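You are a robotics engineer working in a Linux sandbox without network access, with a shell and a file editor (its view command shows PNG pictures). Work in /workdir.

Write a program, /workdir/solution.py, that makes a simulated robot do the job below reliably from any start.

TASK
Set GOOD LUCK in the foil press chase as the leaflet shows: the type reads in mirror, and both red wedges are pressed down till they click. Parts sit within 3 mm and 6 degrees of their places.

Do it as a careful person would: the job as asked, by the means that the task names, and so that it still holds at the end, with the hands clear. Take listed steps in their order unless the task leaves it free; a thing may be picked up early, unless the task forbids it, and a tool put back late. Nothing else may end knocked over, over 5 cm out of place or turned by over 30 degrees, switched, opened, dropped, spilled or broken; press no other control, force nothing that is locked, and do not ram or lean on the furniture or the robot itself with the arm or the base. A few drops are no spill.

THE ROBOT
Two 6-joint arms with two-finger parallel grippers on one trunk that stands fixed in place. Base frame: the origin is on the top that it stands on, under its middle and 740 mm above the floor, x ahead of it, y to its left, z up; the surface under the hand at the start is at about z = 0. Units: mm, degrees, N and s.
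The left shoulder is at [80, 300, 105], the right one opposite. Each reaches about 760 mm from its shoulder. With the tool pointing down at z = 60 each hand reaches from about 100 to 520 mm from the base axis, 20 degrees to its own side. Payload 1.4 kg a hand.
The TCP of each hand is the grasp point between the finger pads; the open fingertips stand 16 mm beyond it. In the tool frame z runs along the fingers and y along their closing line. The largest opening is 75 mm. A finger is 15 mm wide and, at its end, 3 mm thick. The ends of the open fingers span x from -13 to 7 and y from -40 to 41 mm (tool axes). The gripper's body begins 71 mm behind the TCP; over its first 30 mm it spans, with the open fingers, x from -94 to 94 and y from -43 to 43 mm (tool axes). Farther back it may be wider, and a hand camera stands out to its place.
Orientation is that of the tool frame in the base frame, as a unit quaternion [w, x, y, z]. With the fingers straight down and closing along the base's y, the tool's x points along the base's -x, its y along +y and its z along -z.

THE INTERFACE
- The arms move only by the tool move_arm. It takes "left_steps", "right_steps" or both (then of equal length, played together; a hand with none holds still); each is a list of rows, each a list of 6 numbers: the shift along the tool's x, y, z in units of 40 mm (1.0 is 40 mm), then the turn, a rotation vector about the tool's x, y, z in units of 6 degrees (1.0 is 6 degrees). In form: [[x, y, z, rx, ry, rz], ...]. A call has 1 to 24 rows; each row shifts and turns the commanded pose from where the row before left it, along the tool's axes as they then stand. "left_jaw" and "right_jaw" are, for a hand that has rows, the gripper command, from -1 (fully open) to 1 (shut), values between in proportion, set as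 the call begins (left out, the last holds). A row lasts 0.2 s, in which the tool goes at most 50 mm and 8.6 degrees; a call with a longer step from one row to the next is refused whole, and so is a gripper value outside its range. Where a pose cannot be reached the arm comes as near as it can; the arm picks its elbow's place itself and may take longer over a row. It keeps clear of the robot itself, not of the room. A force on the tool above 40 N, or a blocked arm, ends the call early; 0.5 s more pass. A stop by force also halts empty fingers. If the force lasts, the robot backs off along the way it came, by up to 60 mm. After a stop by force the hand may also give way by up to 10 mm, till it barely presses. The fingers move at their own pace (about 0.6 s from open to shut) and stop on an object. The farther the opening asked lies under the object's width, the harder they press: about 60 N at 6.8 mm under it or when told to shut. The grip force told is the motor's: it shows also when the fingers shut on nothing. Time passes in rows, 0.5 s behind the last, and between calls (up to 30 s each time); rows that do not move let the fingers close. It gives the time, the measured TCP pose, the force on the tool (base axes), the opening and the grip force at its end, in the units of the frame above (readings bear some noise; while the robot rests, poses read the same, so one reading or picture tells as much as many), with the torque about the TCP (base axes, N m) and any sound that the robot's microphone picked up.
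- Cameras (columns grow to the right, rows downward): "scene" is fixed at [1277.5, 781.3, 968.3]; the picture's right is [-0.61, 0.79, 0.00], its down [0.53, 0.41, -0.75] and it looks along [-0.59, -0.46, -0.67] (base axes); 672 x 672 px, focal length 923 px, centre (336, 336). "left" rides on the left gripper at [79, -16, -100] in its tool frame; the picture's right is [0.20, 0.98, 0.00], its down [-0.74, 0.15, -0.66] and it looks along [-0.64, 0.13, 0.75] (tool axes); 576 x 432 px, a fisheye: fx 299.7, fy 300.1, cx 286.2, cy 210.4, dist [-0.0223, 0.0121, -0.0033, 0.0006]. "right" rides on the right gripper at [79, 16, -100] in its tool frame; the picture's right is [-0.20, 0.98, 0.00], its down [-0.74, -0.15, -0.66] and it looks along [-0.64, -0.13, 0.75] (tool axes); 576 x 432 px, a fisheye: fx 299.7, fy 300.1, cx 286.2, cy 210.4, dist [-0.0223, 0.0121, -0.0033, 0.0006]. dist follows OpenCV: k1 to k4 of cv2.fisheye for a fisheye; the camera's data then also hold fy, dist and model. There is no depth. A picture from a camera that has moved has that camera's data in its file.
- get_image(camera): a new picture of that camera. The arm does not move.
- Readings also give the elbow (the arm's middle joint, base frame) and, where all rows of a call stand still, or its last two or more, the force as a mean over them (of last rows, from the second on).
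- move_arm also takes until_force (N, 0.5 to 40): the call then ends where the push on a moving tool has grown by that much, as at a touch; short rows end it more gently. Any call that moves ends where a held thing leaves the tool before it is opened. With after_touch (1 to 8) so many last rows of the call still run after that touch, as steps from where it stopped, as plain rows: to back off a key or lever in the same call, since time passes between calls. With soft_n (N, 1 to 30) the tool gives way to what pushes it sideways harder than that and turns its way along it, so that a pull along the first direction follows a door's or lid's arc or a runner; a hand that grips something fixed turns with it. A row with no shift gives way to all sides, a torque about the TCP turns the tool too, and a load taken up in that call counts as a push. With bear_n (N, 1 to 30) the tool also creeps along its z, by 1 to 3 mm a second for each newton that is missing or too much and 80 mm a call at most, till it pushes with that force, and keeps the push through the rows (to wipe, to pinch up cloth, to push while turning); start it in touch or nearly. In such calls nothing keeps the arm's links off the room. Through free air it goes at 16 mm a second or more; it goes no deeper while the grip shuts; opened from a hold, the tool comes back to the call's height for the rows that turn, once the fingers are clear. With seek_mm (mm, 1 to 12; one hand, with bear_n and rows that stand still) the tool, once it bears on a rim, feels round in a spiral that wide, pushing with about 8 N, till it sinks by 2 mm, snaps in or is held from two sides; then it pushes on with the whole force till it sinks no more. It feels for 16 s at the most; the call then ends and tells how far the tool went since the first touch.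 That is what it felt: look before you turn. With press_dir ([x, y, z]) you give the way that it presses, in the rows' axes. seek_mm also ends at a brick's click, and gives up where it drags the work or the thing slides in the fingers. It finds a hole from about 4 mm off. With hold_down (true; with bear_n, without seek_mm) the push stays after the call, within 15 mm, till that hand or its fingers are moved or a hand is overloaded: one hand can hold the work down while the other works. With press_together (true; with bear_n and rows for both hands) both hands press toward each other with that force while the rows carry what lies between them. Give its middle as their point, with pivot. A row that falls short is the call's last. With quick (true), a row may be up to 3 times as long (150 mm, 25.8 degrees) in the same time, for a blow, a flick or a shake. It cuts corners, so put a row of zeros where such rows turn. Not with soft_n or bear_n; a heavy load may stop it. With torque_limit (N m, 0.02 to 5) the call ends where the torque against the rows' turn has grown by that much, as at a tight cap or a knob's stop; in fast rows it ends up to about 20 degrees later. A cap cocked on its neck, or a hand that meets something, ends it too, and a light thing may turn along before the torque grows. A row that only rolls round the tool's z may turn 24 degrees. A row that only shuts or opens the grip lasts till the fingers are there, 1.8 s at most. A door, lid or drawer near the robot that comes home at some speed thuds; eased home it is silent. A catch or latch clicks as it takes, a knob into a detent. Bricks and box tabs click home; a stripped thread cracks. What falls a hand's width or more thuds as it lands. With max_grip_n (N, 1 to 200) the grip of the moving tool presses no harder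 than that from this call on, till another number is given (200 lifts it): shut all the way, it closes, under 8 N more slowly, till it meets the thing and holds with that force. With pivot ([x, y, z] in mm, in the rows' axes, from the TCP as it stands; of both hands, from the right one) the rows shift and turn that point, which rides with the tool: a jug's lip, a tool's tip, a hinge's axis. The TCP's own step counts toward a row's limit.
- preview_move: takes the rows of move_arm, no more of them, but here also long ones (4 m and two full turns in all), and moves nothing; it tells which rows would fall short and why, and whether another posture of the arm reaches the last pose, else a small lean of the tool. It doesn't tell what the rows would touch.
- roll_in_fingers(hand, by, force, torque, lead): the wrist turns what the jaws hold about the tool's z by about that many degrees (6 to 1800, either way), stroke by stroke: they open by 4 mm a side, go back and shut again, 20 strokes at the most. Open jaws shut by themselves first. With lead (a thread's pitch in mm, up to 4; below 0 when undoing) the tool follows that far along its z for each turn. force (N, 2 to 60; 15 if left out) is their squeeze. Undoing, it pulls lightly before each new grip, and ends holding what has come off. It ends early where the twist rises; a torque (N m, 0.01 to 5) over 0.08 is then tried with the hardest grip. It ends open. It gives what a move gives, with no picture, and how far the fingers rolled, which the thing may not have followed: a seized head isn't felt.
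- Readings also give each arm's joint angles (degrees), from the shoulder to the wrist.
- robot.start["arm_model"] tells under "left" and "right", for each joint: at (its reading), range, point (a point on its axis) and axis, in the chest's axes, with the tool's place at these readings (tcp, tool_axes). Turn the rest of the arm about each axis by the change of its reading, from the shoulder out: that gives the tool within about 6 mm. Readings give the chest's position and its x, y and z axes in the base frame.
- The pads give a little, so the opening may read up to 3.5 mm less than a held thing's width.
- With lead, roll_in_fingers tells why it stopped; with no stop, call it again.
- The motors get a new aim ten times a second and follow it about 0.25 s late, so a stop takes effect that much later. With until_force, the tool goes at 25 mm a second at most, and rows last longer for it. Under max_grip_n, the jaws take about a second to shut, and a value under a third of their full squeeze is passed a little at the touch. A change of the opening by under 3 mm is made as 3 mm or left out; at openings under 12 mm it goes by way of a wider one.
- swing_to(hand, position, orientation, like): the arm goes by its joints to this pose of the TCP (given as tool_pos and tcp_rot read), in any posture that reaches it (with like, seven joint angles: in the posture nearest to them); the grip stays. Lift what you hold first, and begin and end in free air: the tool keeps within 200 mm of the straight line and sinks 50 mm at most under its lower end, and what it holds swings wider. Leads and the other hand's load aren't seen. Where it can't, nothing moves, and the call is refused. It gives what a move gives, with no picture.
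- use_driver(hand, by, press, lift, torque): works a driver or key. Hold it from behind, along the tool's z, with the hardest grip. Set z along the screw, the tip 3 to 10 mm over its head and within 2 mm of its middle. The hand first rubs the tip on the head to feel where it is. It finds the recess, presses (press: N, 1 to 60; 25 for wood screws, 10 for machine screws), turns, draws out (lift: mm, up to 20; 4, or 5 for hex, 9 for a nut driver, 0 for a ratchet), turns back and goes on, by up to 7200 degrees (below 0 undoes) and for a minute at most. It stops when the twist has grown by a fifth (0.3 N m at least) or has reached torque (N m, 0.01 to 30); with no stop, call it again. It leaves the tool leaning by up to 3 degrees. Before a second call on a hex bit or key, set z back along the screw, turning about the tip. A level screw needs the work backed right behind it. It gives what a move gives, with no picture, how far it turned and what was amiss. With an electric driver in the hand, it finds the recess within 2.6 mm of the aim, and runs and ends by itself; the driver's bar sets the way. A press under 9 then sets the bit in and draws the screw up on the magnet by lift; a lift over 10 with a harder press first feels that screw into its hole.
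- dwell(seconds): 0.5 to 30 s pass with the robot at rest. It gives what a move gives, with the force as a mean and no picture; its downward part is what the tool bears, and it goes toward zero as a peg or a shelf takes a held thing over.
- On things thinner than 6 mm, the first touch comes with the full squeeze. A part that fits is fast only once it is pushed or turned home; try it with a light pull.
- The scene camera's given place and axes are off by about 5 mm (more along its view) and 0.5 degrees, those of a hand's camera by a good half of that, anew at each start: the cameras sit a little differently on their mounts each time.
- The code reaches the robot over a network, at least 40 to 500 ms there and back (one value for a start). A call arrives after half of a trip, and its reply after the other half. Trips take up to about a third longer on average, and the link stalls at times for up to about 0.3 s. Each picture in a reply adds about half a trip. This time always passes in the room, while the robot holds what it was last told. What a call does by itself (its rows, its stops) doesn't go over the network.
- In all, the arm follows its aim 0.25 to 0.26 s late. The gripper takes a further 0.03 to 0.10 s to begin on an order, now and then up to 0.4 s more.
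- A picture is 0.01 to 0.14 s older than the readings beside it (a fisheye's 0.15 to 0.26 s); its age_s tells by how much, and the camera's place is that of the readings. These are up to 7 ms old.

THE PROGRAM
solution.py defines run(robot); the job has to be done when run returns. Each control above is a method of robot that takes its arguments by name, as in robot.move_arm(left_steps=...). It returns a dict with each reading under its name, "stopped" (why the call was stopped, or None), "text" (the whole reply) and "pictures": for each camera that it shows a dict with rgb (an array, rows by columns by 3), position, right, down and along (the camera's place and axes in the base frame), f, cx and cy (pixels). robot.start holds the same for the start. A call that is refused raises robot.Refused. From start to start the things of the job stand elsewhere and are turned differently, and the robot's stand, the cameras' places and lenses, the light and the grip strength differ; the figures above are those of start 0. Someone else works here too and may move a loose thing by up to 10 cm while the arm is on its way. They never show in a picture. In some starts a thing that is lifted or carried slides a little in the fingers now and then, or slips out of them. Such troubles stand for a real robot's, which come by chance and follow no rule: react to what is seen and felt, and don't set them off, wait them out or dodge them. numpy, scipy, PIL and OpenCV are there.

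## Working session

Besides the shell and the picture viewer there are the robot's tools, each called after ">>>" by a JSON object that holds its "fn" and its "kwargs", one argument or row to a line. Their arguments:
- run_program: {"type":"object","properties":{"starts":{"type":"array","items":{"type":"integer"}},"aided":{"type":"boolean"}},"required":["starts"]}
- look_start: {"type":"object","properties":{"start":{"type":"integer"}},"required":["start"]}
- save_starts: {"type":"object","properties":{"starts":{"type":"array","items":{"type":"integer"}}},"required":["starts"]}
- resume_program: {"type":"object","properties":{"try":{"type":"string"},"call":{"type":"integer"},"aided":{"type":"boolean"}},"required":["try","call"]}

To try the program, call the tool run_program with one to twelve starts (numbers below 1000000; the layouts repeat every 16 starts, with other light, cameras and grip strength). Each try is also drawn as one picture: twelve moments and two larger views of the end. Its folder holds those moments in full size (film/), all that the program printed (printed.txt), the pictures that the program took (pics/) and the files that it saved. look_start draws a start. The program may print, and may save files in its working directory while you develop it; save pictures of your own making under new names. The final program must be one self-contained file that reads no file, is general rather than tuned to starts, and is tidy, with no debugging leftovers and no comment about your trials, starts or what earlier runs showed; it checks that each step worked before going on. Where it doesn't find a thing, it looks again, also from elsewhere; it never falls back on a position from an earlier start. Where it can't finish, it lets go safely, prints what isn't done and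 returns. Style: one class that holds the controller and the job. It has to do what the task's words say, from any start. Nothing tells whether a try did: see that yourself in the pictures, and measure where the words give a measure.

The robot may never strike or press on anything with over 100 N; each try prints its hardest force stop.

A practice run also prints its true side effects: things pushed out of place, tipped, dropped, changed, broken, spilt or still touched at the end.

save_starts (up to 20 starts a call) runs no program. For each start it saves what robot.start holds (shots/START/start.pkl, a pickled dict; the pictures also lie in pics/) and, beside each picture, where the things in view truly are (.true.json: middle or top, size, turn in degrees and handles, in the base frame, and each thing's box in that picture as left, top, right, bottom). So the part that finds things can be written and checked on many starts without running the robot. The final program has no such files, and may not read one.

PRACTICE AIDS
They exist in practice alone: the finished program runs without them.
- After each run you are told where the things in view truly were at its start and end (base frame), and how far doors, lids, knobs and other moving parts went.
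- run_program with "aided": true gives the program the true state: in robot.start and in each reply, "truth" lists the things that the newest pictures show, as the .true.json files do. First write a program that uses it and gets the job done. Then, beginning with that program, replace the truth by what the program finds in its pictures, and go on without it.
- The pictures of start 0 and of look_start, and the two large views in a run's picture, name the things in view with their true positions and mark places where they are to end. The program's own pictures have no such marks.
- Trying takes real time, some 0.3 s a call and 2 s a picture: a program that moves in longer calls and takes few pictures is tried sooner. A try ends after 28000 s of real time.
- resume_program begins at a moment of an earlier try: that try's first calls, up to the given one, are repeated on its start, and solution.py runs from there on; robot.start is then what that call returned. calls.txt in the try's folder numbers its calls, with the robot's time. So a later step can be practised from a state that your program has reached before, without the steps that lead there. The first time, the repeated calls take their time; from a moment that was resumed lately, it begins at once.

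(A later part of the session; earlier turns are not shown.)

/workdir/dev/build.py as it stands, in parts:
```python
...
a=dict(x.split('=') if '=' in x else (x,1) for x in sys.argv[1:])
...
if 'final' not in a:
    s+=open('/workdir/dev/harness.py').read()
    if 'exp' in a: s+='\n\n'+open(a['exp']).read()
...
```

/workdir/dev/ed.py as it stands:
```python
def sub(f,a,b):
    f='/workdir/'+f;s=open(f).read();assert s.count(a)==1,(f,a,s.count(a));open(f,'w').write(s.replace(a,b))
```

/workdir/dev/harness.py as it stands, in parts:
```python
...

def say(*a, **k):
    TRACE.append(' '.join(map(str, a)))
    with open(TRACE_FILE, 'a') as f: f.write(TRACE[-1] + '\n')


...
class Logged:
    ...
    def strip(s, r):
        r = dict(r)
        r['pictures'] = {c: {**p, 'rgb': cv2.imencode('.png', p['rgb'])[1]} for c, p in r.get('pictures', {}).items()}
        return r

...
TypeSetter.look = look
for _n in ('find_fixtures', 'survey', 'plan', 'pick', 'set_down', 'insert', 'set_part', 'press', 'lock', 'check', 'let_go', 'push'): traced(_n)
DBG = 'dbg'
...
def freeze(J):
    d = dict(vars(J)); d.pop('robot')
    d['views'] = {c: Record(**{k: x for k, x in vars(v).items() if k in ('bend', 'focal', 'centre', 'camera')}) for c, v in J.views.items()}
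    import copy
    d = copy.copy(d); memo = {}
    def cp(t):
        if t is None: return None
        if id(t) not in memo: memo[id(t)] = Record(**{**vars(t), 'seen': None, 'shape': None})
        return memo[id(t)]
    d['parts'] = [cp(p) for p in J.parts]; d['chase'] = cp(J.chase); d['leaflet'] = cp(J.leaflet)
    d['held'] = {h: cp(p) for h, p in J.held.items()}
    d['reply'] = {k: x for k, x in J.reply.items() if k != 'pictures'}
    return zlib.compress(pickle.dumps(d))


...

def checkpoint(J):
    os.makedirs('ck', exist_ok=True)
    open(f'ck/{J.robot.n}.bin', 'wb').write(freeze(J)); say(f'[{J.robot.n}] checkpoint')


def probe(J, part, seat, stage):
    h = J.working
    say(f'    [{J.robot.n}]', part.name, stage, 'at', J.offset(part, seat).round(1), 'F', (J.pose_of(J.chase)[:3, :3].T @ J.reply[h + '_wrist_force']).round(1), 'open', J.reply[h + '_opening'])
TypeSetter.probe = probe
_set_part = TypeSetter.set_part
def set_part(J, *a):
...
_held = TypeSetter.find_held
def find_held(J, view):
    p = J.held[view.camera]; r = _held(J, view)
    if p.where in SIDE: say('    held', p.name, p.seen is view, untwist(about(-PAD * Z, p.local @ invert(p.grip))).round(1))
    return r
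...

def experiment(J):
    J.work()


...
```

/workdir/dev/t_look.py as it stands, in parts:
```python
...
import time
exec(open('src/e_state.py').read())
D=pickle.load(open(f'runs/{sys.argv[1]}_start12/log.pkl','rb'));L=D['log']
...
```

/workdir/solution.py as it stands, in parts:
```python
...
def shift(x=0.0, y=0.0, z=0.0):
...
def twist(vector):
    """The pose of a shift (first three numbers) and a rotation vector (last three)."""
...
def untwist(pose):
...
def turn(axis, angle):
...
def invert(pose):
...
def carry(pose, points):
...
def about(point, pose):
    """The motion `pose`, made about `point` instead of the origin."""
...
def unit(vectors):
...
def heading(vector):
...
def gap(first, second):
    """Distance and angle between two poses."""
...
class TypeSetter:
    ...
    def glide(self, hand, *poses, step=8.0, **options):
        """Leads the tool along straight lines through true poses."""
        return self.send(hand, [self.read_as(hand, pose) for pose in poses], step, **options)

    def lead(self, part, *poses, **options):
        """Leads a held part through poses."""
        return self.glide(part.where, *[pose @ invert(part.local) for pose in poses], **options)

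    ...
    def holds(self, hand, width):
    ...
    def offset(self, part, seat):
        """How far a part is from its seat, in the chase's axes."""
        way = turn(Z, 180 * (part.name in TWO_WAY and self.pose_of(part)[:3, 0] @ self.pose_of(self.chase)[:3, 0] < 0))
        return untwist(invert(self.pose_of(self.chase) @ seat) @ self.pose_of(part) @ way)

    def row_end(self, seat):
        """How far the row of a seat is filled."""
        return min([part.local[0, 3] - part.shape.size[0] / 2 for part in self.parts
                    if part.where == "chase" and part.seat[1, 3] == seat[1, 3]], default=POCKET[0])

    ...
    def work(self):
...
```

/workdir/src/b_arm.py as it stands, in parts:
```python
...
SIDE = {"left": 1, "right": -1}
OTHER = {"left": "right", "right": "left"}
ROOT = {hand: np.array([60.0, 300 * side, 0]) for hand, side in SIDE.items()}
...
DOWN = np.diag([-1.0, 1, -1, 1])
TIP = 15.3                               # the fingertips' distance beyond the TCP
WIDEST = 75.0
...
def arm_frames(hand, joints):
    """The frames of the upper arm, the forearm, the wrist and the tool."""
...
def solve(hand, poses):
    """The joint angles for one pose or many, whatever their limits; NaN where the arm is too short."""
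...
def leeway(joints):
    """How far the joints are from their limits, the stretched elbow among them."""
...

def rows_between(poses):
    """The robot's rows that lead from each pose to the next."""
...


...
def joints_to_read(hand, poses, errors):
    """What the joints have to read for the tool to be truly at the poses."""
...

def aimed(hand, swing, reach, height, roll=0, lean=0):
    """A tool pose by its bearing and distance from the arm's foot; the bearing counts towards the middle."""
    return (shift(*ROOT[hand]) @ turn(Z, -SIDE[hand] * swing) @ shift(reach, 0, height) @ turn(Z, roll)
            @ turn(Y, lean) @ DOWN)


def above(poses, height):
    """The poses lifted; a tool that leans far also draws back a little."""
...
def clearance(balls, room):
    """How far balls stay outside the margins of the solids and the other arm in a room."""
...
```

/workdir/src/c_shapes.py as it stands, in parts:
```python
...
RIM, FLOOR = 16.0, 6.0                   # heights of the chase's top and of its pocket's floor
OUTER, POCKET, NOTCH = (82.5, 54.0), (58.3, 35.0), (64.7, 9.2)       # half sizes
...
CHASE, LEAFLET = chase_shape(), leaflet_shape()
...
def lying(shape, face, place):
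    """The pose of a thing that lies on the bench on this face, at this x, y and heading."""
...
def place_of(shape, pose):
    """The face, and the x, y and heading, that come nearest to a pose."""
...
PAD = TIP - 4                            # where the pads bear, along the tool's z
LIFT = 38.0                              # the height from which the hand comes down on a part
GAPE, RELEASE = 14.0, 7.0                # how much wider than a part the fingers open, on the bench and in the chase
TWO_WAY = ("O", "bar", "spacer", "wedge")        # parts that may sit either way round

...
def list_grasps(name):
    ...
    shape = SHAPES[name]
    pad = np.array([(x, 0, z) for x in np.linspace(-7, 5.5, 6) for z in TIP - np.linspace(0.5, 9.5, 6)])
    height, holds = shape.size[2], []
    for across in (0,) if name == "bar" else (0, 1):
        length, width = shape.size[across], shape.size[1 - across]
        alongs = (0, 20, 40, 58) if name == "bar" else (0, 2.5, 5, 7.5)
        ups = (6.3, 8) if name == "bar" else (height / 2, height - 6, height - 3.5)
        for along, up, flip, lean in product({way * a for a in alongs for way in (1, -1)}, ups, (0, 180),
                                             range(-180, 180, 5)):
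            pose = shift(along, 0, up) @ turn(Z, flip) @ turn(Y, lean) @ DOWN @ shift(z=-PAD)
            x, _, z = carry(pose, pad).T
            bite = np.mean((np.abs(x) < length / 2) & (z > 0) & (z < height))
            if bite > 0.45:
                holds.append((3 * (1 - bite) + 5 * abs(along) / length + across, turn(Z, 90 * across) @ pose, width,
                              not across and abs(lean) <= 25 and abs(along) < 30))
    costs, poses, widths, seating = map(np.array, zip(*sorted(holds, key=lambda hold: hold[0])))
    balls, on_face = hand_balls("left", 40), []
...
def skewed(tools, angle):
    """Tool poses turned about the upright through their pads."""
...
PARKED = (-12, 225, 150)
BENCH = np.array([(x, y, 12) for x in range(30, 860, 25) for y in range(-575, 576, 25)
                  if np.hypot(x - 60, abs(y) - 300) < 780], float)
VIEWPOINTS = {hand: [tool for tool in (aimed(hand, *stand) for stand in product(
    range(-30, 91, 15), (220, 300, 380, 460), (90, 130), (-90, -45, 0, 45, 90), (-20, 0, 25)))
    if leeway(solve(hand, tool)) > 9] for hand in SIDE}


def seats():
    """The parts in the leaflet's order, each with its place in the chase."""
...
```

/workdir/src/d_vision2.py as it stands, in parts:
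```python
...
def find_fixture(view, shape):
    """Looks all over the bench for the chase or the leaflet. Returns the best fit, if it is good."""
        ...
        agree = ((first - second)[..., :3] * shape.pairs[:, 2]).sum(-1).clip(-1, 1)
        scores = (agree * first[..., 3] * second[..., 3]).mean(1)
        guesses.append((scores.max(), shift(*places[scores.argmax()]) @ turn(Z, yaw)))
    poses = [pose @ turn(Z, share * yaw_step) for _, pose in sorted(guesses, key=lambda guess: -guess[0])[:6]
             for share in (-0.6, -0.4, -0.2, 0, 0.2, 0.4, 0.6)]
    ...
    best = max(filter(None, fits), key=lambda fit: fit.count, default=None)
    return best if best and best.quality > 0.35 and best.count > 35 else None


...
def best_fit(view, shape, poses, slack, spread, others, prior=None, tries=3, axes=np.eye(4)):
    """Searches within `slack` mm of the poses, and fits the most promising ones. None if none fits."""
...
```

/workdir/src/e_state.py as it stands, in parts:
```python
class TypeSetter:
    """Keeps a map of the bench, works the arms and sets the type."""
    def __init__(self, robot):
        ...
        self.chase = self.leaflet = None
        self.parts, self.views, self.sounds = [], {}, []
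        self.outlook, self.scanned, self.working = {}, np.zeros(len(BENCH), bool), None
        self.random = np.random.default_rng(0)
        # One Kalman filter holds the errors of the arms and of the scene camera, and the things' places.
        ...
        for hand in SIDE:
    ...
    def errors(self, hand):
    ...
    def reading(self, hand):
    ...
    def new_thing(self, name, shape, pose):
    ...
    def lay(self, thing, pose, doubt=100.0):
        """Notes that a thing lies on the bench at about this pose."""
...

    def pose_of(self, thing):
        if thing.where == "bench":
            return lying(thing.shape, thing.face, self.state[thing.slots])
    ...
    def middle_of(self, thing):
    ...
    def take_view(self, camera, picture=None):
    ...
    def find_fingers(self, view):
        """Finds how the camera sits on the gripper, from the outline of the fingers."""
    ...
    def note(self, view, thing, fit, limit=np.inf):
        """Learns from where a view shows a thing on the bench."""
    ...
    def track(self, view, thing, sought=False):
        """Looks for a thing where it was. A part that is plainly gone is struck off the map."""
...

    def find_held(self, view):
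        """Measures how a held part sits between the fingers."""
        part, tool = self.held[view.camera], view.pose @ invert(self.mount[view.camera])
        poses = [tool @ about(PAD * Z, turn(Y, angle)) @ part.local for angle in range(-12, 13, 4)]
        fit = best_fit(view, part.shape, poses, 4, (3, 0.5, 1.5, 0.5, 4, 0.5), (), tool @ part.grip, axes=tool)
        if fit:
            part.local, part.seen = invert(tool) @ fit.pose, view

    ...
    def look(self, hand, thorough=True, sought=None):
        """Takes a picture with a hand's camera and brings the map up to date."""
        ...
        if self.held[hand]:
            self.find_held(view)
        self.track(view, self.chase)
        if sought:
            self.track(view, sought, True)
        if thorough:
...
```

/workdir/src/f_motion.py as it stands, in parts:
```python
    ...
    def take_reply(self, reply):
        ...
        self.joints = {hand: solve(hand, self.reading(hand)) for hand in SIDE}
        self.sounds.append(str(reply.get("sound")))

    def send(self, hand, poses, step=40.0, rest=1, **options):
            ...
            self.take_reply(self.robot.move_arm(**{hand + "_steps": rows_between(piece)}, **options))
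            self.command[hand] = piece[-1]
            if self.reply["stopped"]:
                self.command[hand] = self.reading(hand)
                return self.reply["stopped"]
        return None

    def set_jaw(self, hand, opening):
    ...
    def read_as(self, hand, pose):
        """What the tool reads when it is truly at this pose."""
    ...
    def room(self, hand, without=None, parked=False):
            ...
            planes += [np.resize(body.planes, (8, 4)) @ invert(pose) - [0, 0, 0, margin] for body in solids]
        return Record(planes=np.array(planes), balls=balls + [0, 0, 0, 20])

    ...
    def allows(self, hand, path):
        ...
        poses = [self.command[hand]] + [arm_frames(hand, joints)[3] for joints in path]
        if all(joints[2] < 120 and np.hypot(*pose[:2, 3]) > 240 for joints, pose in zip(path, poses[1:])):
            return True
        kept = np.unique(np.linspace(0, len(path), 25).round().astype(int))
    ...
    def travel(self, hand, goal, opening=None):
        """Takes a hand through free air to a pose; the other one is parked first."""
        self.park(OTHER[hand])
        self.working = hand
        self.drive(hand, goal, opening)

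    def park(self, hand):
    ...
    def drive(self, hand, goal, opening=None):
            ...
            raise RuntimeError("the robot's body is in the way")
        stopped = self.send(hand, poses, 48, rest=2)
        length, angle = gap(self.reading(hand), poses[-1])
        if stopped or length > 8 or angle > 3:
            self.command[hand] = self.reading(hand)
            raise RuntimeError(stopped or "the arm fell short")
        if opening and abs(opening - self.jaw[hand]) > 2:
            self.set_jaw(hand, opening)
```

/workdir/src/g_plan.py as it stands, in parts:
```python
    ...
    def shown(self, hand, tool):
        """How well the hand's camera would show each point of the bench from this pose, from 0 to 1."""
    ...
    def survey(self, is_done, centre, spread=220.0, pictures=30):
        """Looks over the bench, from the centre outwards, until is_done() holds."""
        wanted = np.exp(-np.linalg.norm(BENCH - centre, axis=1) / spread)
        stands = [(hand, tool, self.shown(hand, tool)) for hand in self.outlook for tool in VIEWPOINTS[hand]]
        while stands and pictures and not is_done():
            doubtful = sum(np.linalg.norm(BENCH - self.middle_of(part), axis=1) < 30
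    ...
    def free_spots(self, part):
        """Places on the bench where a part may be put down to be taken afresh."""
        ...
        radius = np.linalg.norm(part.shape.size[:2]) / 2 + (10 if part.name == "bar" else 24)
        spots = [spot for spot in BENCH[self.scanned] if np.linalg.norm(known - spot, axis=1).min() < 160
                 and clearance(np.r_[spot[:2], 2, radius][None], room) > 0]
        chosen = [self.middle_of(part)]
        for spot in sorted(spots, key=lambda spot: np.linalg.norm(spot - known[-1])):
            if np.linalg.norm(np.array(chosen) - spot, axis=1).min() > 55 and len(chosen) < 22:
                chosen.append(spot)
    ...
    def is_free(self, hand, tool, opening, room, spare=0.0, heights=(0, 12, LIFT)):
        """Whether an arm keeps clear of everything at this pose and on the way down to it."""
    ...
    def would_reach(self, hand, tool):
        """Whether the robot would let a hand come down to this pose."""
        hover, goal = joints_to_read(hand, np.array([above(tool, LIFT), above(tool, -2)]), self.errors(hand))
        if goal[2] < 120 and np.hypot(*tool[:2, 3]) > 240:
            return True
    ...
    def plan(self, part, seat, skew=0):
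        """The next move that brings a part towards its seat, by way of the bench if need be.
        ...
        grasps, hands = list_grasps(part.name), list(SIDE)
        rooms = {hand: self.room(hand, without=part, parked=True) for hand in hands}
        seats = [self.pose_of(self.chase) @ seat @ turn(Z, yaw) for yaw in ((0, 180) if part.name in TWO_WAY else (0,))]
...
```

View /workdir/dev/m0.png

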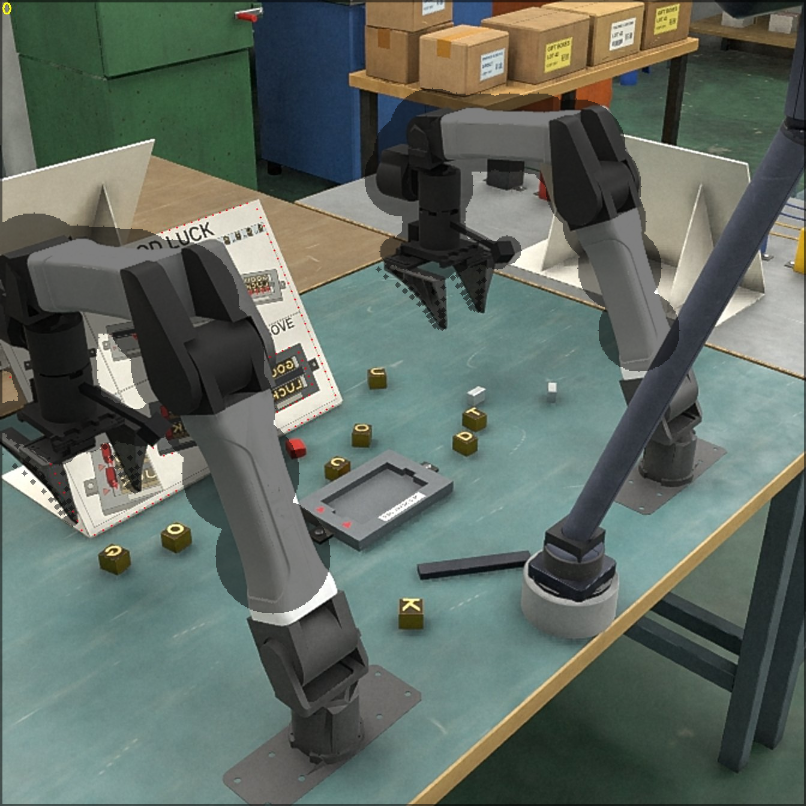

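```bash
cd /workdir && python - <<'E'
exec(open('/workdir/dev/ed.py').read())
# fixtures
sub('src/d_vision2.py','''        scores = (agree * first[..., 3] * second[..., 3]).mean(1)
''','''        shown = first[..., 3] * second[..., 3]
        scores = (agree * shown).mean(1) / np.sqrt(shown.mean(1) + 0.05)
''')
sub('src/d_vision2.py','-guess[0])[:6]','-guess[0])[:8]')
sub('src/d_vision2.py','best.quality > 0.35 and best.count > 35','best.quality > 0.62 and best.count > 45')
# grasps
sub('src/c_shapes.py','''    height, holds = shape.size[2], []
    for across in (0,) if name == "bar" else (0, 1):
        length, width = shape.size[across], shape.size[1 - across]
        alongs = (0, 20, 40, 58) if name == "bar" else (0, 2.5, 5, 7.5)
        ups = (6.3, 8) if name == "bar" else (height / 2, height - 6, height - 3.5)
        for along, up, flip, lean in product({way * a for a in alongs for way in (1, -1)}, ups, (0, 180),
                                             range(-180, 180, 5)):
            pose = shift(along, 0, up) @ turn(Z, flip) @ turn(Y, lean) @ DOWN @ shift(z=-PAD)
            x, _, z = carry(pose, pad).T
            bite = np.mean((np.abs(x) < length / 2) & (z > 0) & (z < height))
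            if bite > 0.45:
                holds.append((3 * (1 - bite) + 5 * abs(along) / length + across, turn(Z, 90 * across) @ pose, width,
                              not across and abs(lean) <= 25 and abs(along) < 30))
''','''    holds = []
    for across, axes in enumerate([np.eye(4), turn(Z, 90), turn(X, 90)][:1 if name == "bar" else 3]):
        length, width, height = np.abs(shape.size @ axes[:3, :3])
        alongs = (0, 20, 40, 58) if name == "bar" else (0, 5) if across else (0, 2.5, 5, 7.5)
        ups = (1.3, 3) if name == "bar" else (0, height / 2 - 6, 6 - height / 2 if across else height / 2 - 3.5)
        for along, up, flip, lean in product({way * a for a in alongs for way in (1, -1)}, ups, (0, 180),
                                             range(-180, 180, 5)):
            pose = shift(along, 0, up) @ turn(Z, flip) @ turn(Y, lean) @ DOWN @ shift(z=-PAD)
            x, _, z = carry(pose, pad).T
            bite = np.mean((np.abs(x) < length / 2) & (np.abs(z) < height / 2))
            if bite > 0.45:
                holds.append((3 * (1 - bite) + 5 * abs(along) / length + across, shift(*shape.middle) @ axes @ pose,
                              width, not across and abs(lean) <= 25 and abs(along) < 30))
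''')
sub('src/c_shapes.py','''VIEWPOINTS = {hand: [tool for tool in (aimed(hand, *stand) for stand in product(
    range(-30, 91, 15), (220, 300, 380, 460), (90, 130), (-90, -45, 0, 45, 90), (-20, 0, 25)))
    if leeway(solve(hand, tool)) > 9] for hand in SIDE}
''','''ROLLS = (-90, -45, 0, 45, 90)
STANDS = [*product(range(-30, 91, 15), (220, 300, 380, 460), (90, 130), ROLLS, (-20, 0, 25)),
          *product(range(-30, 61, 15), (540, 610), (140,), ROLLS, (0,), (30, 45))]
''')
sub('src/b_arm.py','''def aimed(hand, swing, reach, height, roll=0, lean=0):
    """A tool pose by its bearing and distance from the arm's foot; the bearing counts towards the middle."""
    return (shift(*ROOT[hand]) @ turn(Z, -SIDE[hand] * swing) @ shift(reach, 0, height) @ turn(Z, roll)
            @ turn(Y, lean) @ DOWN)
''','''def aimed(hand, swing, reach, height, roll=0, lean=0, outward=0):
    """A tool pose by its bearing and distance from the arm's foot; the bearing counts towards the middle."""
    return (shift(*ROOT[hand]) @ turn(Z, -SIDE[hand] * swing) @ shift(reach, 0, height) @ turn(Y, -outward)
            @ turn(Z, roll) @ turn(Y, lean) @ DOWN)
''')
# state
sub('src/e_state.py','''        self.parts, self.views, self.sounds = [], {}, []
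        self.outlook, self.scanned, self.working = {}, np.zeros(len(BENCH), bool), None
''','''        self.parts, self.views, self.last_seen, self.clicks = [], {}, {}, 0
        self.outlook, self.stands, self.scanned, self.working = {}, [], np.zeros(len(BENCH), bool), None
''')
sub('src/e_state.py','''    def pose_of(self, thing):
''','''    def knows(self, part):
        return any(part is other for other in self.parts)

    def forget(self, part):
        self.last_seen[part.name] = self.middle_of(part)
        self.parts = [other for other in self.parts if other is not part]
        self.held = {hand: None if held is part else held for hand, held in self.held.items()}

    def pose_of(self, thing):
''')
sub('src/e_state.py','''    def find_held(self, view):
        """Measures how a held part sits between the fingers."""
        part, tool = self.held[view.camera], view.pose @ invert(self.mount[view.camera])
        poses = [tool @ about(PAD * Z, turn(Y, angle)) @ part.local for angle in range(-12, 13, 4)]
        fit = best_fit(view, part.shape, poses, 4, (3, 0.5, 1.5, 0.5, 4, 0.5), (), tool @ part.grip, axes=tool)
        if fit:
''','''    def find_held(self, view, thorough):
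        """Measures how a held part sits between the fingers."""
        part, tool = self.held[view.camera], view.pose @ invert(self.mount[view.camera])
        poses = [tool @ about(PAD * Z, turn(Y, angle)) @ part.local for angle in range(-12, 13, 4)]
        fit = best_fit(view, part.shape, poses, 4, (3, 0.5, 1.5, 0.5, 4, 0.5), (), tool @ part.grip, axes=tool)
        if thorough and not fit:
            poses = [tool @ shift(z=slide) @ about(PAD * Z, turn(Y, angle)) @ part.local
                     for angle in range(-42, 43, 6) for slide in (0, 6)]
            fit = best_fit(view, part.shape, poses, 10, (6, 0.5, 6, 0.5, 12, 0.5), (), tries=6, axes=tool)
            part.grip = invert(tool) @ fit.pose if fit else part.grip
        if fit:
''')
sub('src/e_state.py','''            self.find_held(view)
        self.track(view, self.chase)
        if sought:
''','''            self.find_held(view, thorough)
        self.track(view, self.chase)
        if sought and sought.where == "bench":
''')
# motion
sub('src/f_motion.py','''        self.sounds.append(str(reply.get("sound")))
''','''        self.clicks += "snap" in reply.get("heard", "")
''')
sub('src/f_motion.py','''            self.command[hand] = piece[-1]
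            if self.reply["stopped"]:
                self.command[hand] = self.reading(hand)
                return self.reply["stopped"]
        return None
''','''            self.command[hand] = self.reading(hand) if self.reply["stopped"] else piece[-1]
            part = self.held[hand]
            if part and not self.grips(hand, part.width):
                self.forget(part)
                raise RuntimeError(f"the {part.name} slipped out of the fingers")
            if self.reply["stopped"]:
                break
        return self.reply["stopped"]

    def grips(self, hand, width):
        return -4.5 < self.reply[hand + "_opening"] - width < 3

    def arrived(self, hand):
        """Whether a hand in free air has followed its command; if not, the command stays where the hand is."""
        length, angle = gap(self.reading(hand), self.command[hand])
        if length > 10 or angle > 3:
            self.command[hand] = self.reading(hand)
        return length <= 10 and angle <= 3 and not self.reply["stopped"]
''')
sub('src/f_motion.py','''        stopped = self.send(hand, poses, 48, rest=2)
        length, angle = gap(self.reading(hand), poses[-1])
        if stopped or length > 8 or angle > 3:
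            self.command[hand] = self.reading(hand)
            raise RuntimeError(stopped or "the arm fell short")
        if opening and abs''','''        stopped = self.send(hand, poses, 48, rest=2)
        if not self.arrived(hand):
            raise RuntimeError(stopped or "the arm fell short")
        if opening is not None and abs''')
sub('src/f_motion.py','balls=balls + [0, 0, 0, 20]','balls=balls + [0, 0, 0, 14]')
sub('src/f_motion.py','''        if all(joints[2] < 120 and np.hypot(*pose[:2, 3]) > 240 for joints, pose in zip(path, poses[1:])):
''','''        if not any(is_cramped(hand, joints) for joints in path):
''')
sub('src/b_arm.py','''def rows_between(''','''def is_cramped(hand, joints):
    """Whether the hand is near its own shoulder, the trunk or the other arm."""
    x, y, _ = arm_frames(hand, joints)[3][:3, 3]
    return joints[2] > 120 or np.hypot(x, y) < 240 or SIDE[hand] * y < -130


def rows_between(''')
sub('src/g_plan.py','if goal[2] < 120 and np.hypot(*tool[:2, 3]) > 240:','if not is_cramped(hand, goal):')
sub('src/g_plan.py','''        wanted = np.exp(-np.linalg.norm(BENCH - centre, axis=1) / spread)
        stands = [(hand, tool, self.shown(hand, tool)) for hand in self.outlook for tool in VIEWPOINTS[hand]]
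''','''        tools = ((hand, aimed(hand, *stand)) for hand in self.outlook for stand in STANDS)
        self.stands = self.stands or [(hand, tool, self.shown(hand, tool)) for hand, tool in tools
                                      if leeway(solve(hand, tool)) > 9]
        stands, wanted = list(self.stands), np.exp(-np.linalg.norm(BENCH - centre, axis=1) / spread)
''')
sub('src/g_plan.py','''        spots = [spot for spot in BENCH[self.scanned] if np.linalg.norm(known - spot, axis=1).min() < 160
                 and clearance(np.r_[spot[:2], 2, radius][None], room) > 0]
        chosen = [self.middle_of(part)]
''','''        known = np.r_[known, list(self.last_seen.values()) or known]
        spots = [spot for spot in BENCH[self.scanned] if np.linalg.norm(known - spot, axis=1).min() < 160
                 and abs(spot[1]) < 390 and clearance(np.r_[spot[:2], 2, radius][None], room) > 0]
        chosen = [self.middle_of(part)] * (part.where == "bench")
''')
sub('src/g_plan.py','''        known = np.r_[known, list(self.last_seen.values()) or known]
''','')
sub('src/g_plan.py','''            if np.linalg.norm(np.array(chosen) - spot, axis=1).min() > 55 and len(chosen) < 22:''','''            if len(chosen) < 22 and all(np.linalg.norm(other - spot) > 55 for other in chosen):''')
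s=open('dev/harness.py').read()
s=s.replace("def find_held(J, view):\n    p = J.held[view.camera]; r = _held(J, view)","def find_held(J, view, *a):\n    p = J.held[view.camera]; g = p.grip; r = _held(J, view, *a)").replace("invert(p.grip))).round(1))","invert(g))).round(1), 'WIDE' * (g is not p.grip))")
s=s.replace("'press', 'lock', 'check', 'let_go', 'push'","'lock', 'check', 'let_go', 'drag', 'put_aside', 'recover', 'drive_no', 'enter', 'advance_no'")
s=s.replace("    d = dict(vars(J)); d.pop('robot')\n","    d = dict(vars(J)); d.pop('robot'); d['stands'] = []\n")
s=s.replace("def probe(J, part, seat, stage):\n    h = J.working\n    say(f'    [{J.robot.n}]', part.name, stage, 'at', J.offset(part, seat).round(1), 'F', (J.pose_of(J.chase)[:3, :3].T @ J.reply[h + '_wrist_force']).round(1), 'open', J.reply[h + '_opening'])\nTypeSetter.probe = probe\n",
'''_lead = TypeSetter.lead
def lead(J, part, *a, **k):
    r = _lead(J, part, *a, **k); h = part.where; seat = J.dev_seat
    if np.linalg.norm(J.offset(part, seat)[:3]) < 25: say(f'    [{J.robot.n}] stage', part.name, 'at', J.offset(part, seat).round(1), 'F', (J.pose_of(J.chase)[:3, :3].T @ J.reply[h + '_wrist_force']).round(1), 'open', J.reply[h + '_opening'])
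    return r
TypeSetter.lead = lead
_send = TypeSetter.send
def send(J, *a, **k):
    try: return _send(J, *a, **k)
    except RuntimeError as e: say(f'[{J.robot.n}] !!', e); raise
TypeSetter.send = send
''')
s=s.replace("    checkpoint(J)\n    return _set_part(J, *a)","    checkpoint(J); J.dev_seat = a[1]\n    r = _set_part(J, *a)\n    for p in J.parts:\n        if p.seat is a[1] or p.seat is not None and (p.seat == a[1]).all(): say(f'[{J.robot.n}] SEATED', p.name, J.offset(p, p.seat).round(1))\n    return r")
s=s.replace("def experiment(J):\n    J.work()","def experiment(J):\n    J.do_job()")
s=s.replace("        r['pictures'] = {c:","        r['pictures'] = {c:").replace("def say(*a, **k):","_print = print\ndef print(*a, **k):\n    _print(*a, **k); say('PRINT', *a)\n\n\ndef say(*a, **k):")
open('dev/harness.py','w').write(s)
E
cat > src/g_plan2.py <<'E'

    def choose(self, name, seat):
        """The part of this name that is easiest to set, and its next move; no move if none can be taken."""
        for skew in (0, 15, -15, 30, -30, 42, -42):
            for _ in range(6):
                moves = [(part, self.plan(part, seat, skew)) for part in self.loose(name)]
                moves = [(part, move) for part, move in moves if move]
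                if not moves:
                    break
                part, move = min(moves, key=lambda pair: pair[1].count)
                if all(self.would_reach(move.hand, tool) for tool in (self.grasp_pose(part, move), move.goal @ move.grasp)):
                    return part, move
        return self.loose(name)[0], None

    def grasp_pose(self, part, move):
        return skewed(self.pose_of(part) @ move.grasp, move.skew)

    def can_work(self, hand, tool, opening, room, spare=0.0, least=2.0):
        """Whether a hand can come down to a pose, for its joints and for the room."""
        joints = joints_to_read(hand, np.array([tool, above(tool, LIFT)]), self.errors(hand))
        return hand in self.outlook and leeway(joints).min() > least and self.is_free(hand, tool, opening, room, spare)

    # ------------------------------------------------------------ handling

    def glide(self, hand, *poses, step=8.0):
        """Leads the tool along straight lines through true poses."""
        return self.send(hand, [self.read_as(hand, pose) for pose in poses], step)

    def lead(self, part, *poses, step=8.0):
        """Leads a held part through poses."""
        return self.glide(part.where, *[pose @ invert(part.local) for pose in poses], step=step)

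    def rise(self, hand):
        self.glide(hand, above(self.tool(hand), LIFT))
        self.arrived(hand)

    def pick(self, part, move):
        """Takes up a loose part. Tells whether the hand has it."""
        hand, opening = move.hand, move.width + GAPE + abs(move.skew) / 2
        planned = self.grasp_pose(part, move)

        def stayed():
            return self.knows(part) and max(gap(planned, self.grasp_pose(part, move))) < 10

        self.travel(hand, above(planned, LIFT), opening)
        self.look(hand, True, part)
        if not stayed() or not self.can_work(hand, self.grasp_pose(part, move), opening, self.room(hand, part), -2.5, 0):
            return False
        self.glide(hand, self.grasp_pose(part, move))
        if not self.arrived(hand):
            self.barred[hand].append(joints_to_read(hand, planned, self.errors(hand)))
            raise RuntimeError("the hand did not get down")
        self.look(hand, False, part)
        if stayed():
            tool = self.grasp_pose(part, move)
            miss = (tool - self.tool(hand))[:3, 3]
            if np.linalg.norm(miss) > 2:
                self.glide(hand, shift(*0.5 * miss.clip(-8, 8)) @ tool)
            self.set_jaw(hand, 0)
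        if not stayed() or not self.grips(hand, move.width):
            self.set_jaw(hand, opening)
            self.forget(part)
            self.rise(hand)
            return False
        miss = untwist(invert(self.tool(hand) @ shift(z=PAD)) @ self.grasp_pose(part, move) @ shift(z=PAD))
        part.grip = part.local = about(PAD * Z, twist(miss * [1, 0, 1, 0, 1, 0])) @ invert(move.grasp)
        part.where, part.width, self.held[hand] = hand, move.width, part
        self.rise(hand)
        return True

    def bring(self, part, pose, gape):
        """Carries a held part to well above a pose and looks. Tells whether the way down is free."""
        hand = part.where
        self.travel(hand, above(pose @ invert(part.local), LIFT))
        self.look(hand)
        return self.can_work(hand, pose @ invert(part.local), part.width + gape, self.room(hand), -3.5, 0)

    def release(self, part, gape):
        hand = part.where
        self.glide(hand, self.tool(hand))
        self.held[hand] = None
        self.set_jaw(hand, part.width + gape)

    def set_down(self, part, pose):
        hand = part.where
        if not self.bring(part, pose, GAPE):
            raise RuntimeError("no room to put it down")
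        self.lead(part, above(pose @ invert(part.local), 8) @ part.local, shift(z=-2) @ pose)
        landed = self.pose_of(part)
        self.release(part, GAPE)
        self.lay(part, landed, 2)
        self.rise(hand)
        self.look(hand, True, part)

    def put_aside(self, part):
        """Puts a held part down wherever its hand can."""
        hand, room = part.where, self.room(part.where, parked=True)
        now = self.pose_of(part)
        rests = [lying(part.shape, face, np.r_[spot[:2], yaw]) for face in {part.face, place_of(part.shape, now)[0]}
                 for spot in self.free_spots(part) for yaw in range(0, 360, 30)]
        for rest in sorted(rests, key=lambda rest: sum(gap(now, rest))):
            tool = rest @ invert(part.local)
            if self.can_work(hand, tool, part.width + GAPE, room, -1, 5) and self.would_reach(hand, tool):
                return self.set_down(part, rest)
        raise RuntimeError(f"no place for the {part.name}")

    def drag(self, part):
        """Draws a part that no hand can take towards the chase, with the shut fingertips on its top."""
        middle = self.middle_of(part)
        inward = unit((self.middle_of(self.chase) - middle) * [1, 1, 0])
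        ends = carry(self.pose_of(part), [part.shape.middle + x * X for x in ((-55, 55) if part.name == "bar" else (0,))])
        rooms = {hand: self.room(hand, part, parked=True) for hand in SIDE}
        others = Record(planes=rooms["left"].planes[1:], balls=rooms["left"].balls)
        for bend, outward, roll, hand, end in product((0, 25, -25, 50, -50, 85, -85), (0, 20, -20, 40, 55, 65),
                                                      (0, 45, -45, 90, -90), SIDE, ends):
            stroke, out = carry(turn(Z, bend), DRAG * inward), end - ROOT[hand]
            swept = [np.r_[(point + share * stroke)[:2], 5, 17] for point in (middle, *ends) for share in (0.3, 0.65, 1)]
            tool = aimed(hand, -SIDE[hand] * heading(out), np.hypot(*out[:2]), 2 * middle[2] + 3, roll, 0, outward)
            tool = tool @ shift(z=-TIP)
            if (all(self.can_work(hand, shift(*share * stroke) @ tool, 0, rooms[hand], 1, 3) for share in (0, 0.5, 1))
                    and clearance(np.array(swept), others) > 0 and self.would_reach(hand, tool)):
                break
        else:
            raise RuntimeError("it is out of reach")
        self.travel(hand, above(tool, LIFT), WIDEST)
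        self.look(hand, True, part)
        moved = self.middle_of(part) - middle
        if self.knows(part) and np.linalg.norm(moved) < 10:
            self.set_jaw(hand, 0)
            tool = shift(*moved) @ tool
            self.glide(hand, tool)
            for depth in range(10, 50, 10):
                self.glide(hand, shift(z=-depth) @ tool)
                if self.reply[hand + "_wrist_force"][2] > 5:
                    break
            self.glide(hand, shift(*stroke - depth * Z) @ tool, step=5)
            self.rise(hand)
            self.lay(part, shift(*stroke) @ self.pose_of(part), 15)
            self.set_jaw(hand, WIDEST)
            self.look(hand, True, part)

    # ------------------------------------------------------------ in the chase

    def facing(self, part, pose):
        """Half a turn for a part that serves either way round and points against the chase's x."""
        return turn(Z, 180 * (part.name in TWO_WAY and pose[:3, 0] @ self.pose_of(self.chase)[:3, 0] < 0))

    def offset(self, part, seat):
        """How far a part is from its seat, in the chase's axes."""
        pose = self.pose_of(part)
        return untwist(invert(self.pose_of(self.chase) @ seat) @ pose @ self.facing(part, pose))

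    def row_end(self, seat):
        """How far the row of a seat is filled."""
        return min([part.local[0, 3] - part.shape.size[0] / 2 for part in self.parts
                    if part.seat is not None and part.seat[1, 3] == seat[1, 3]], default=POCKET[0])

    def stages(self, part, seat, attempt):
        """A part's way into its seat: the stages that get it between the walls, and those that get it home.

        Each is an offset from the seat: along the row, outwards, up, and roll, pitch and yaw. The part
        goes in tilted, low edge first, and that edge is led against the wall before it comes level."""
        depth, inside = RIM - FLOOR, -3.0 - attempt
        if part.name == "bar":
            return ([(inside, inside, depth + 3, 8, 3.5, 0), (inside, inside, depth - 4.5, 8, 3.5, 0),
                     (5, 5, depth - 5, 8, 3.5, 0), (4, 1.5, depth - 5, 8, 0, 1.2), (3, 3, depth - 6, 8, 0, -1.2),
                     (0, 0, depth - 7, 0, 0, 0), (0, 0, -4, 0, 0, 0)], [])
        touch = self.row_end(seat) - seat[0, 3] - part.shape.size[0] / 2
        first, then = (touch - 2.5, touch + 0.5) if part.name == "wedge" else (min(touch, 0) - 4.5 - attempt,) * 2
        entry = [(first, inside, depth + 4.5, 7, 0, 0), (then, inside, depth - 3.5, 7, 0, 0),
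                 (then, 6.5, depth - 4.5, 7, 0, 0), (then, 1, depth - 7, 0, 0, 0), (then, 0, 0.5, 0, 0, 0)]
        return entry, [] if part.name == "wedge" else [(10, 0, 1, 0, 0, 0), (3, 0, -3, 0, 0, 0)]

    def enter(self, part, seat, attempt):
        """Leads a held part from above into its seat. Tells whether it got there."""
        hand, side, way = part.where, np.sign(seat[1, 3]) or 1, self.facing(part, self.pose_of(part))
        pivot = np.array([1, side, 0]) * part.shape.size / 2 * (part.name == "bar")
        entry, home = self.stages(part, seat, attempt)

        def pose_at(x, y, z, roll, pitch, yaw):
            tilt = turn(Z, side * yaw) @ turn(Y, pitch) @ turn(X, -side * roll)
            return self.pose_of(self.chase) @ seat @ shift(x, side * y, z) @ about(pivot, tilt) @ way

        self.lead(part, shift(z=13) @ pose_at(*entry[0]), pose_at(*entry[0]))
        self.look(hand, False)
        for stage in entry:
            self.lead(part, pose_at(*stage), step=2)
        if self.offset(part, seat)[2] > {"wedge": 8, "bar": 3.5}.get(part.name, 5):
            return False
        for stage in home:
            self.lead(part, pose_at(*stage), step=2)
        return True

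    def is_seated(self, part, seat):
        along, across, up, *turns = np.abs(self.offset(part, seat))
        return along < 6 and across < 3.5 and up < (8 if part.name == "wedge" else 4) and max(turns) < 7

    def insert(self, part, seat, goal):
        """Sets a held part into the chase. Tells whether it sits."""
        hand = part.where
        if not self.bring(part, goal, RELEASE):
            raise RuntimeError("it is held awry")
        for attempt in range(3):
            if self.enter(part, seat, attempt):
                break
            self.rise(hand)
            self.look(hand)
        else:
            raise RuntimeError("it would not go in")
        local = invert(self.pose_of(self.chase)) @ self.pose_of(part)
        self.release(part, RELEASE)
        part.where, part.local, part.face = "chase", local, 0
        self.rise(hand)
        self.look(hand)
        part.seat = seat if self.is_seated(part, seat) else None
        return part.seat is not None

    def lock(self, wedge, attempt):
        """Presses a wedge down with the shut fingertips till it clicks or the force is spent."""
        clicks, room = self.clicks, {hand: self.room(hand, wedge, parked=True) for hand in SIDE}

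        def pose_at(yaw, lean):
            top = wedge.seat @ shift((-3, -1.5, -4.5)[attempt], 0, wedge.shape.size[2] + 3)
            return self.pose_of(self.chase) @ top @ turn(Z, yaw) @ turn(Y, lean) @ DOWN @ shift(z=-TIP)

        for lean, hand, yaw in product((0, -10, 10), (self.working, OTHER[self.working]), (180, 90, -90, 135, -135, 0)):
            if (self.can_work(hand, pose_at(yaw, lean), 0, room[hand], least=8)
                    and leeway(solve(hand, shift(z=-PRESS) @ pose_at(yaw, lean))) > 4):
                break
        else:
            raise RuntimeError("no hand can press it")
        self.travel(hand, above(pose_at(yaw, lean), 25), 0)
        self.look(hand, False)
        self.glide(hand, shift(z=6) @ pose_at(yaw, lean))
        self.look(hand, False)
        for depth in range(0, PRESS + 1, 10):
            stopped = self.glide(hand, shift(z=-depth) @ pose_at(yaw, lean), step=4)
            if stopped or self.clicks > clicks or self.reply[hand + "_wrist_force"][2] > 32:
                break
        self.rise(hand)
E
cat > src/h_job.py <<'E'

    # ------------------------------------------------------------ the job

    def find_fixtures(self):
        """Finds the chase and the leaflet's stand; the arms draw back if they hide one of them."""
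        for hand in SIDE:
            self.find_fingers(self.take_view(hand))
        for swing, roll in ((-12, 40), (-30, 75), (15, 0), (None, None)):
            for camera in ["scene", *self.outlook]:
                missing = [shape for shape in (CHASE, LEAFLET) if not getattr(self, shape.kind)]
                view = missing and self.take_view(camera)
                for shape in missing:
                    fit = find_fixture(view, shape)
                    if fit:
                        setattr(self, shape.kind, self.new_thing(shape.kind, shape, fit.pose))
                        self.note(view, getattr(self, shape.kind), fit)
            if self.chase and self.leaflet and len(self.outlook) == 2 or swing is None:
                break
            for hand, side in SIDE.items():
                self.drive(hand, aimed(hand, swing, *PARKED[1:], roll=-side * roll))
                if hand not in self.outlook:
                    self.find_fingers(self.take_view(hand))
        if not (self.chase and self.outlook):
            raise RuntimeError("the chase was not found")

    def loose(self, name):
        return [part for part in self.parts if part.name == name and part.seat is None]

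    def has_all(self):
        wanted = [name for name, _ in seats()]
        return all(sum(part.name == name for part in self.parts) >= wanted.count(name) for name in wanted)

    def find(self, name):
        """Makes sure that a loose part of this name is on the map."""
        chase = self.middle_of(self.chase)
        if not (self.survey(lambda: self.loose(name), self.last_seen.get(name, chase), 90, 8)
                or self.survey(lambda: self.loose(name), chase, 300)):
            raise RuntimeError("it was not found")

    def recover(self):
        """Gets the working hand clear and empty."""
        hand = self.working
        if hand and self.tool(hand)[2, 3] < 50:
            self.rise(hand)
        if hand and self.held[hand]:
            self.put_aside(self.held[hand])

    def set_part(self, name, seat):
        """Brings a part of this name into its seat, move by move, and starts afresh after a trouble."""
        troubles = []
        for _ in range(14):
            try:
                if troubles:
                    self.recover()
                self.find(name)
                part, move = self.choose(name, seat)
                if not move:
                    self.drag(part)
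                elif self.pick(part, move):
                    if not move.seats:
                        self.set_down(part, move.goal)
                    elif self.insert(part, seat, move.goal):
                        return part
            except RuntimeError as trouble:
                troubles.append(str(trouble))
                if troubles.count(troubles[-1]) > 3:
                    break
        raise RuntimeError(", ".join(dict.fromkeys(troubles)) or "it did not get into its seat")

    def do_step(self, name, seat):
        clicks = self.clicks
        part = self.set_part(name, seat)
        for attempt in range(3):
            if name == "wedge" and self.clicks == clicks:
                self.lock(part, attempt)
        if name == "wedge" and self.clicks == clicks:
            raise RuntimeError("it did not click")

    def let_go(self):
        """Leaves both hands empty and clear of the work."""
        for act in (self.recover, lambda: self.park("left"), lambda: self.park("right")):
            try:
                act()
            except RuntimeError as trouble:
                print("While drawing back:", trouble)

    def do_job(self):
        steps = seats()
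        try:
            self.find_fixtures()
            self.survey(self.has_all, self.middle_of(self.chase))
            while steps:
                self.do_step(*steps[0])
                steps.pop(0)
            print("GOOD LUCK is set, and both wedges have clicked.")
        except (RuntimeError, self.robot.Refused) as trouble:
            print(f"Stopped at the {steps[0][0]}: {trouble}. Not done:", ", ".join(name for name, _ in steps))
        finally:
            self.let_go()


def run(robot):
    TypeSetter(robot).do_job()
E
python - <<'E'
exec(open('/workdir/dev/ed.py').read())
sub('src/c_shapes.py','TWO_WAY = ','DRAG = 70.0                              # how far a part is drawn over the bench in one stroke\nPRESS = 110                              # how far below a wedge the soft arm may be aimed to press it\nTWO_WAY = ')
sub('src/g_plan.py','rooms = {hand: self.room(hand, without=part, parked=True) for hand in hands}','rooms = {hand: self.room(hand, part, parked=True) for hand in hands}')
sub('src/f_motion.py','''        self.park(OTHER[hand])
        self.working = hand
''','''        self.park(OTHER[hand])
        self.working = hand
''')
E
python dev/build.py; cp solution.py /tmp/s.py; python -m pyflakes solution.py 2>/dev/null | head
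```

```text
1905 lines
```

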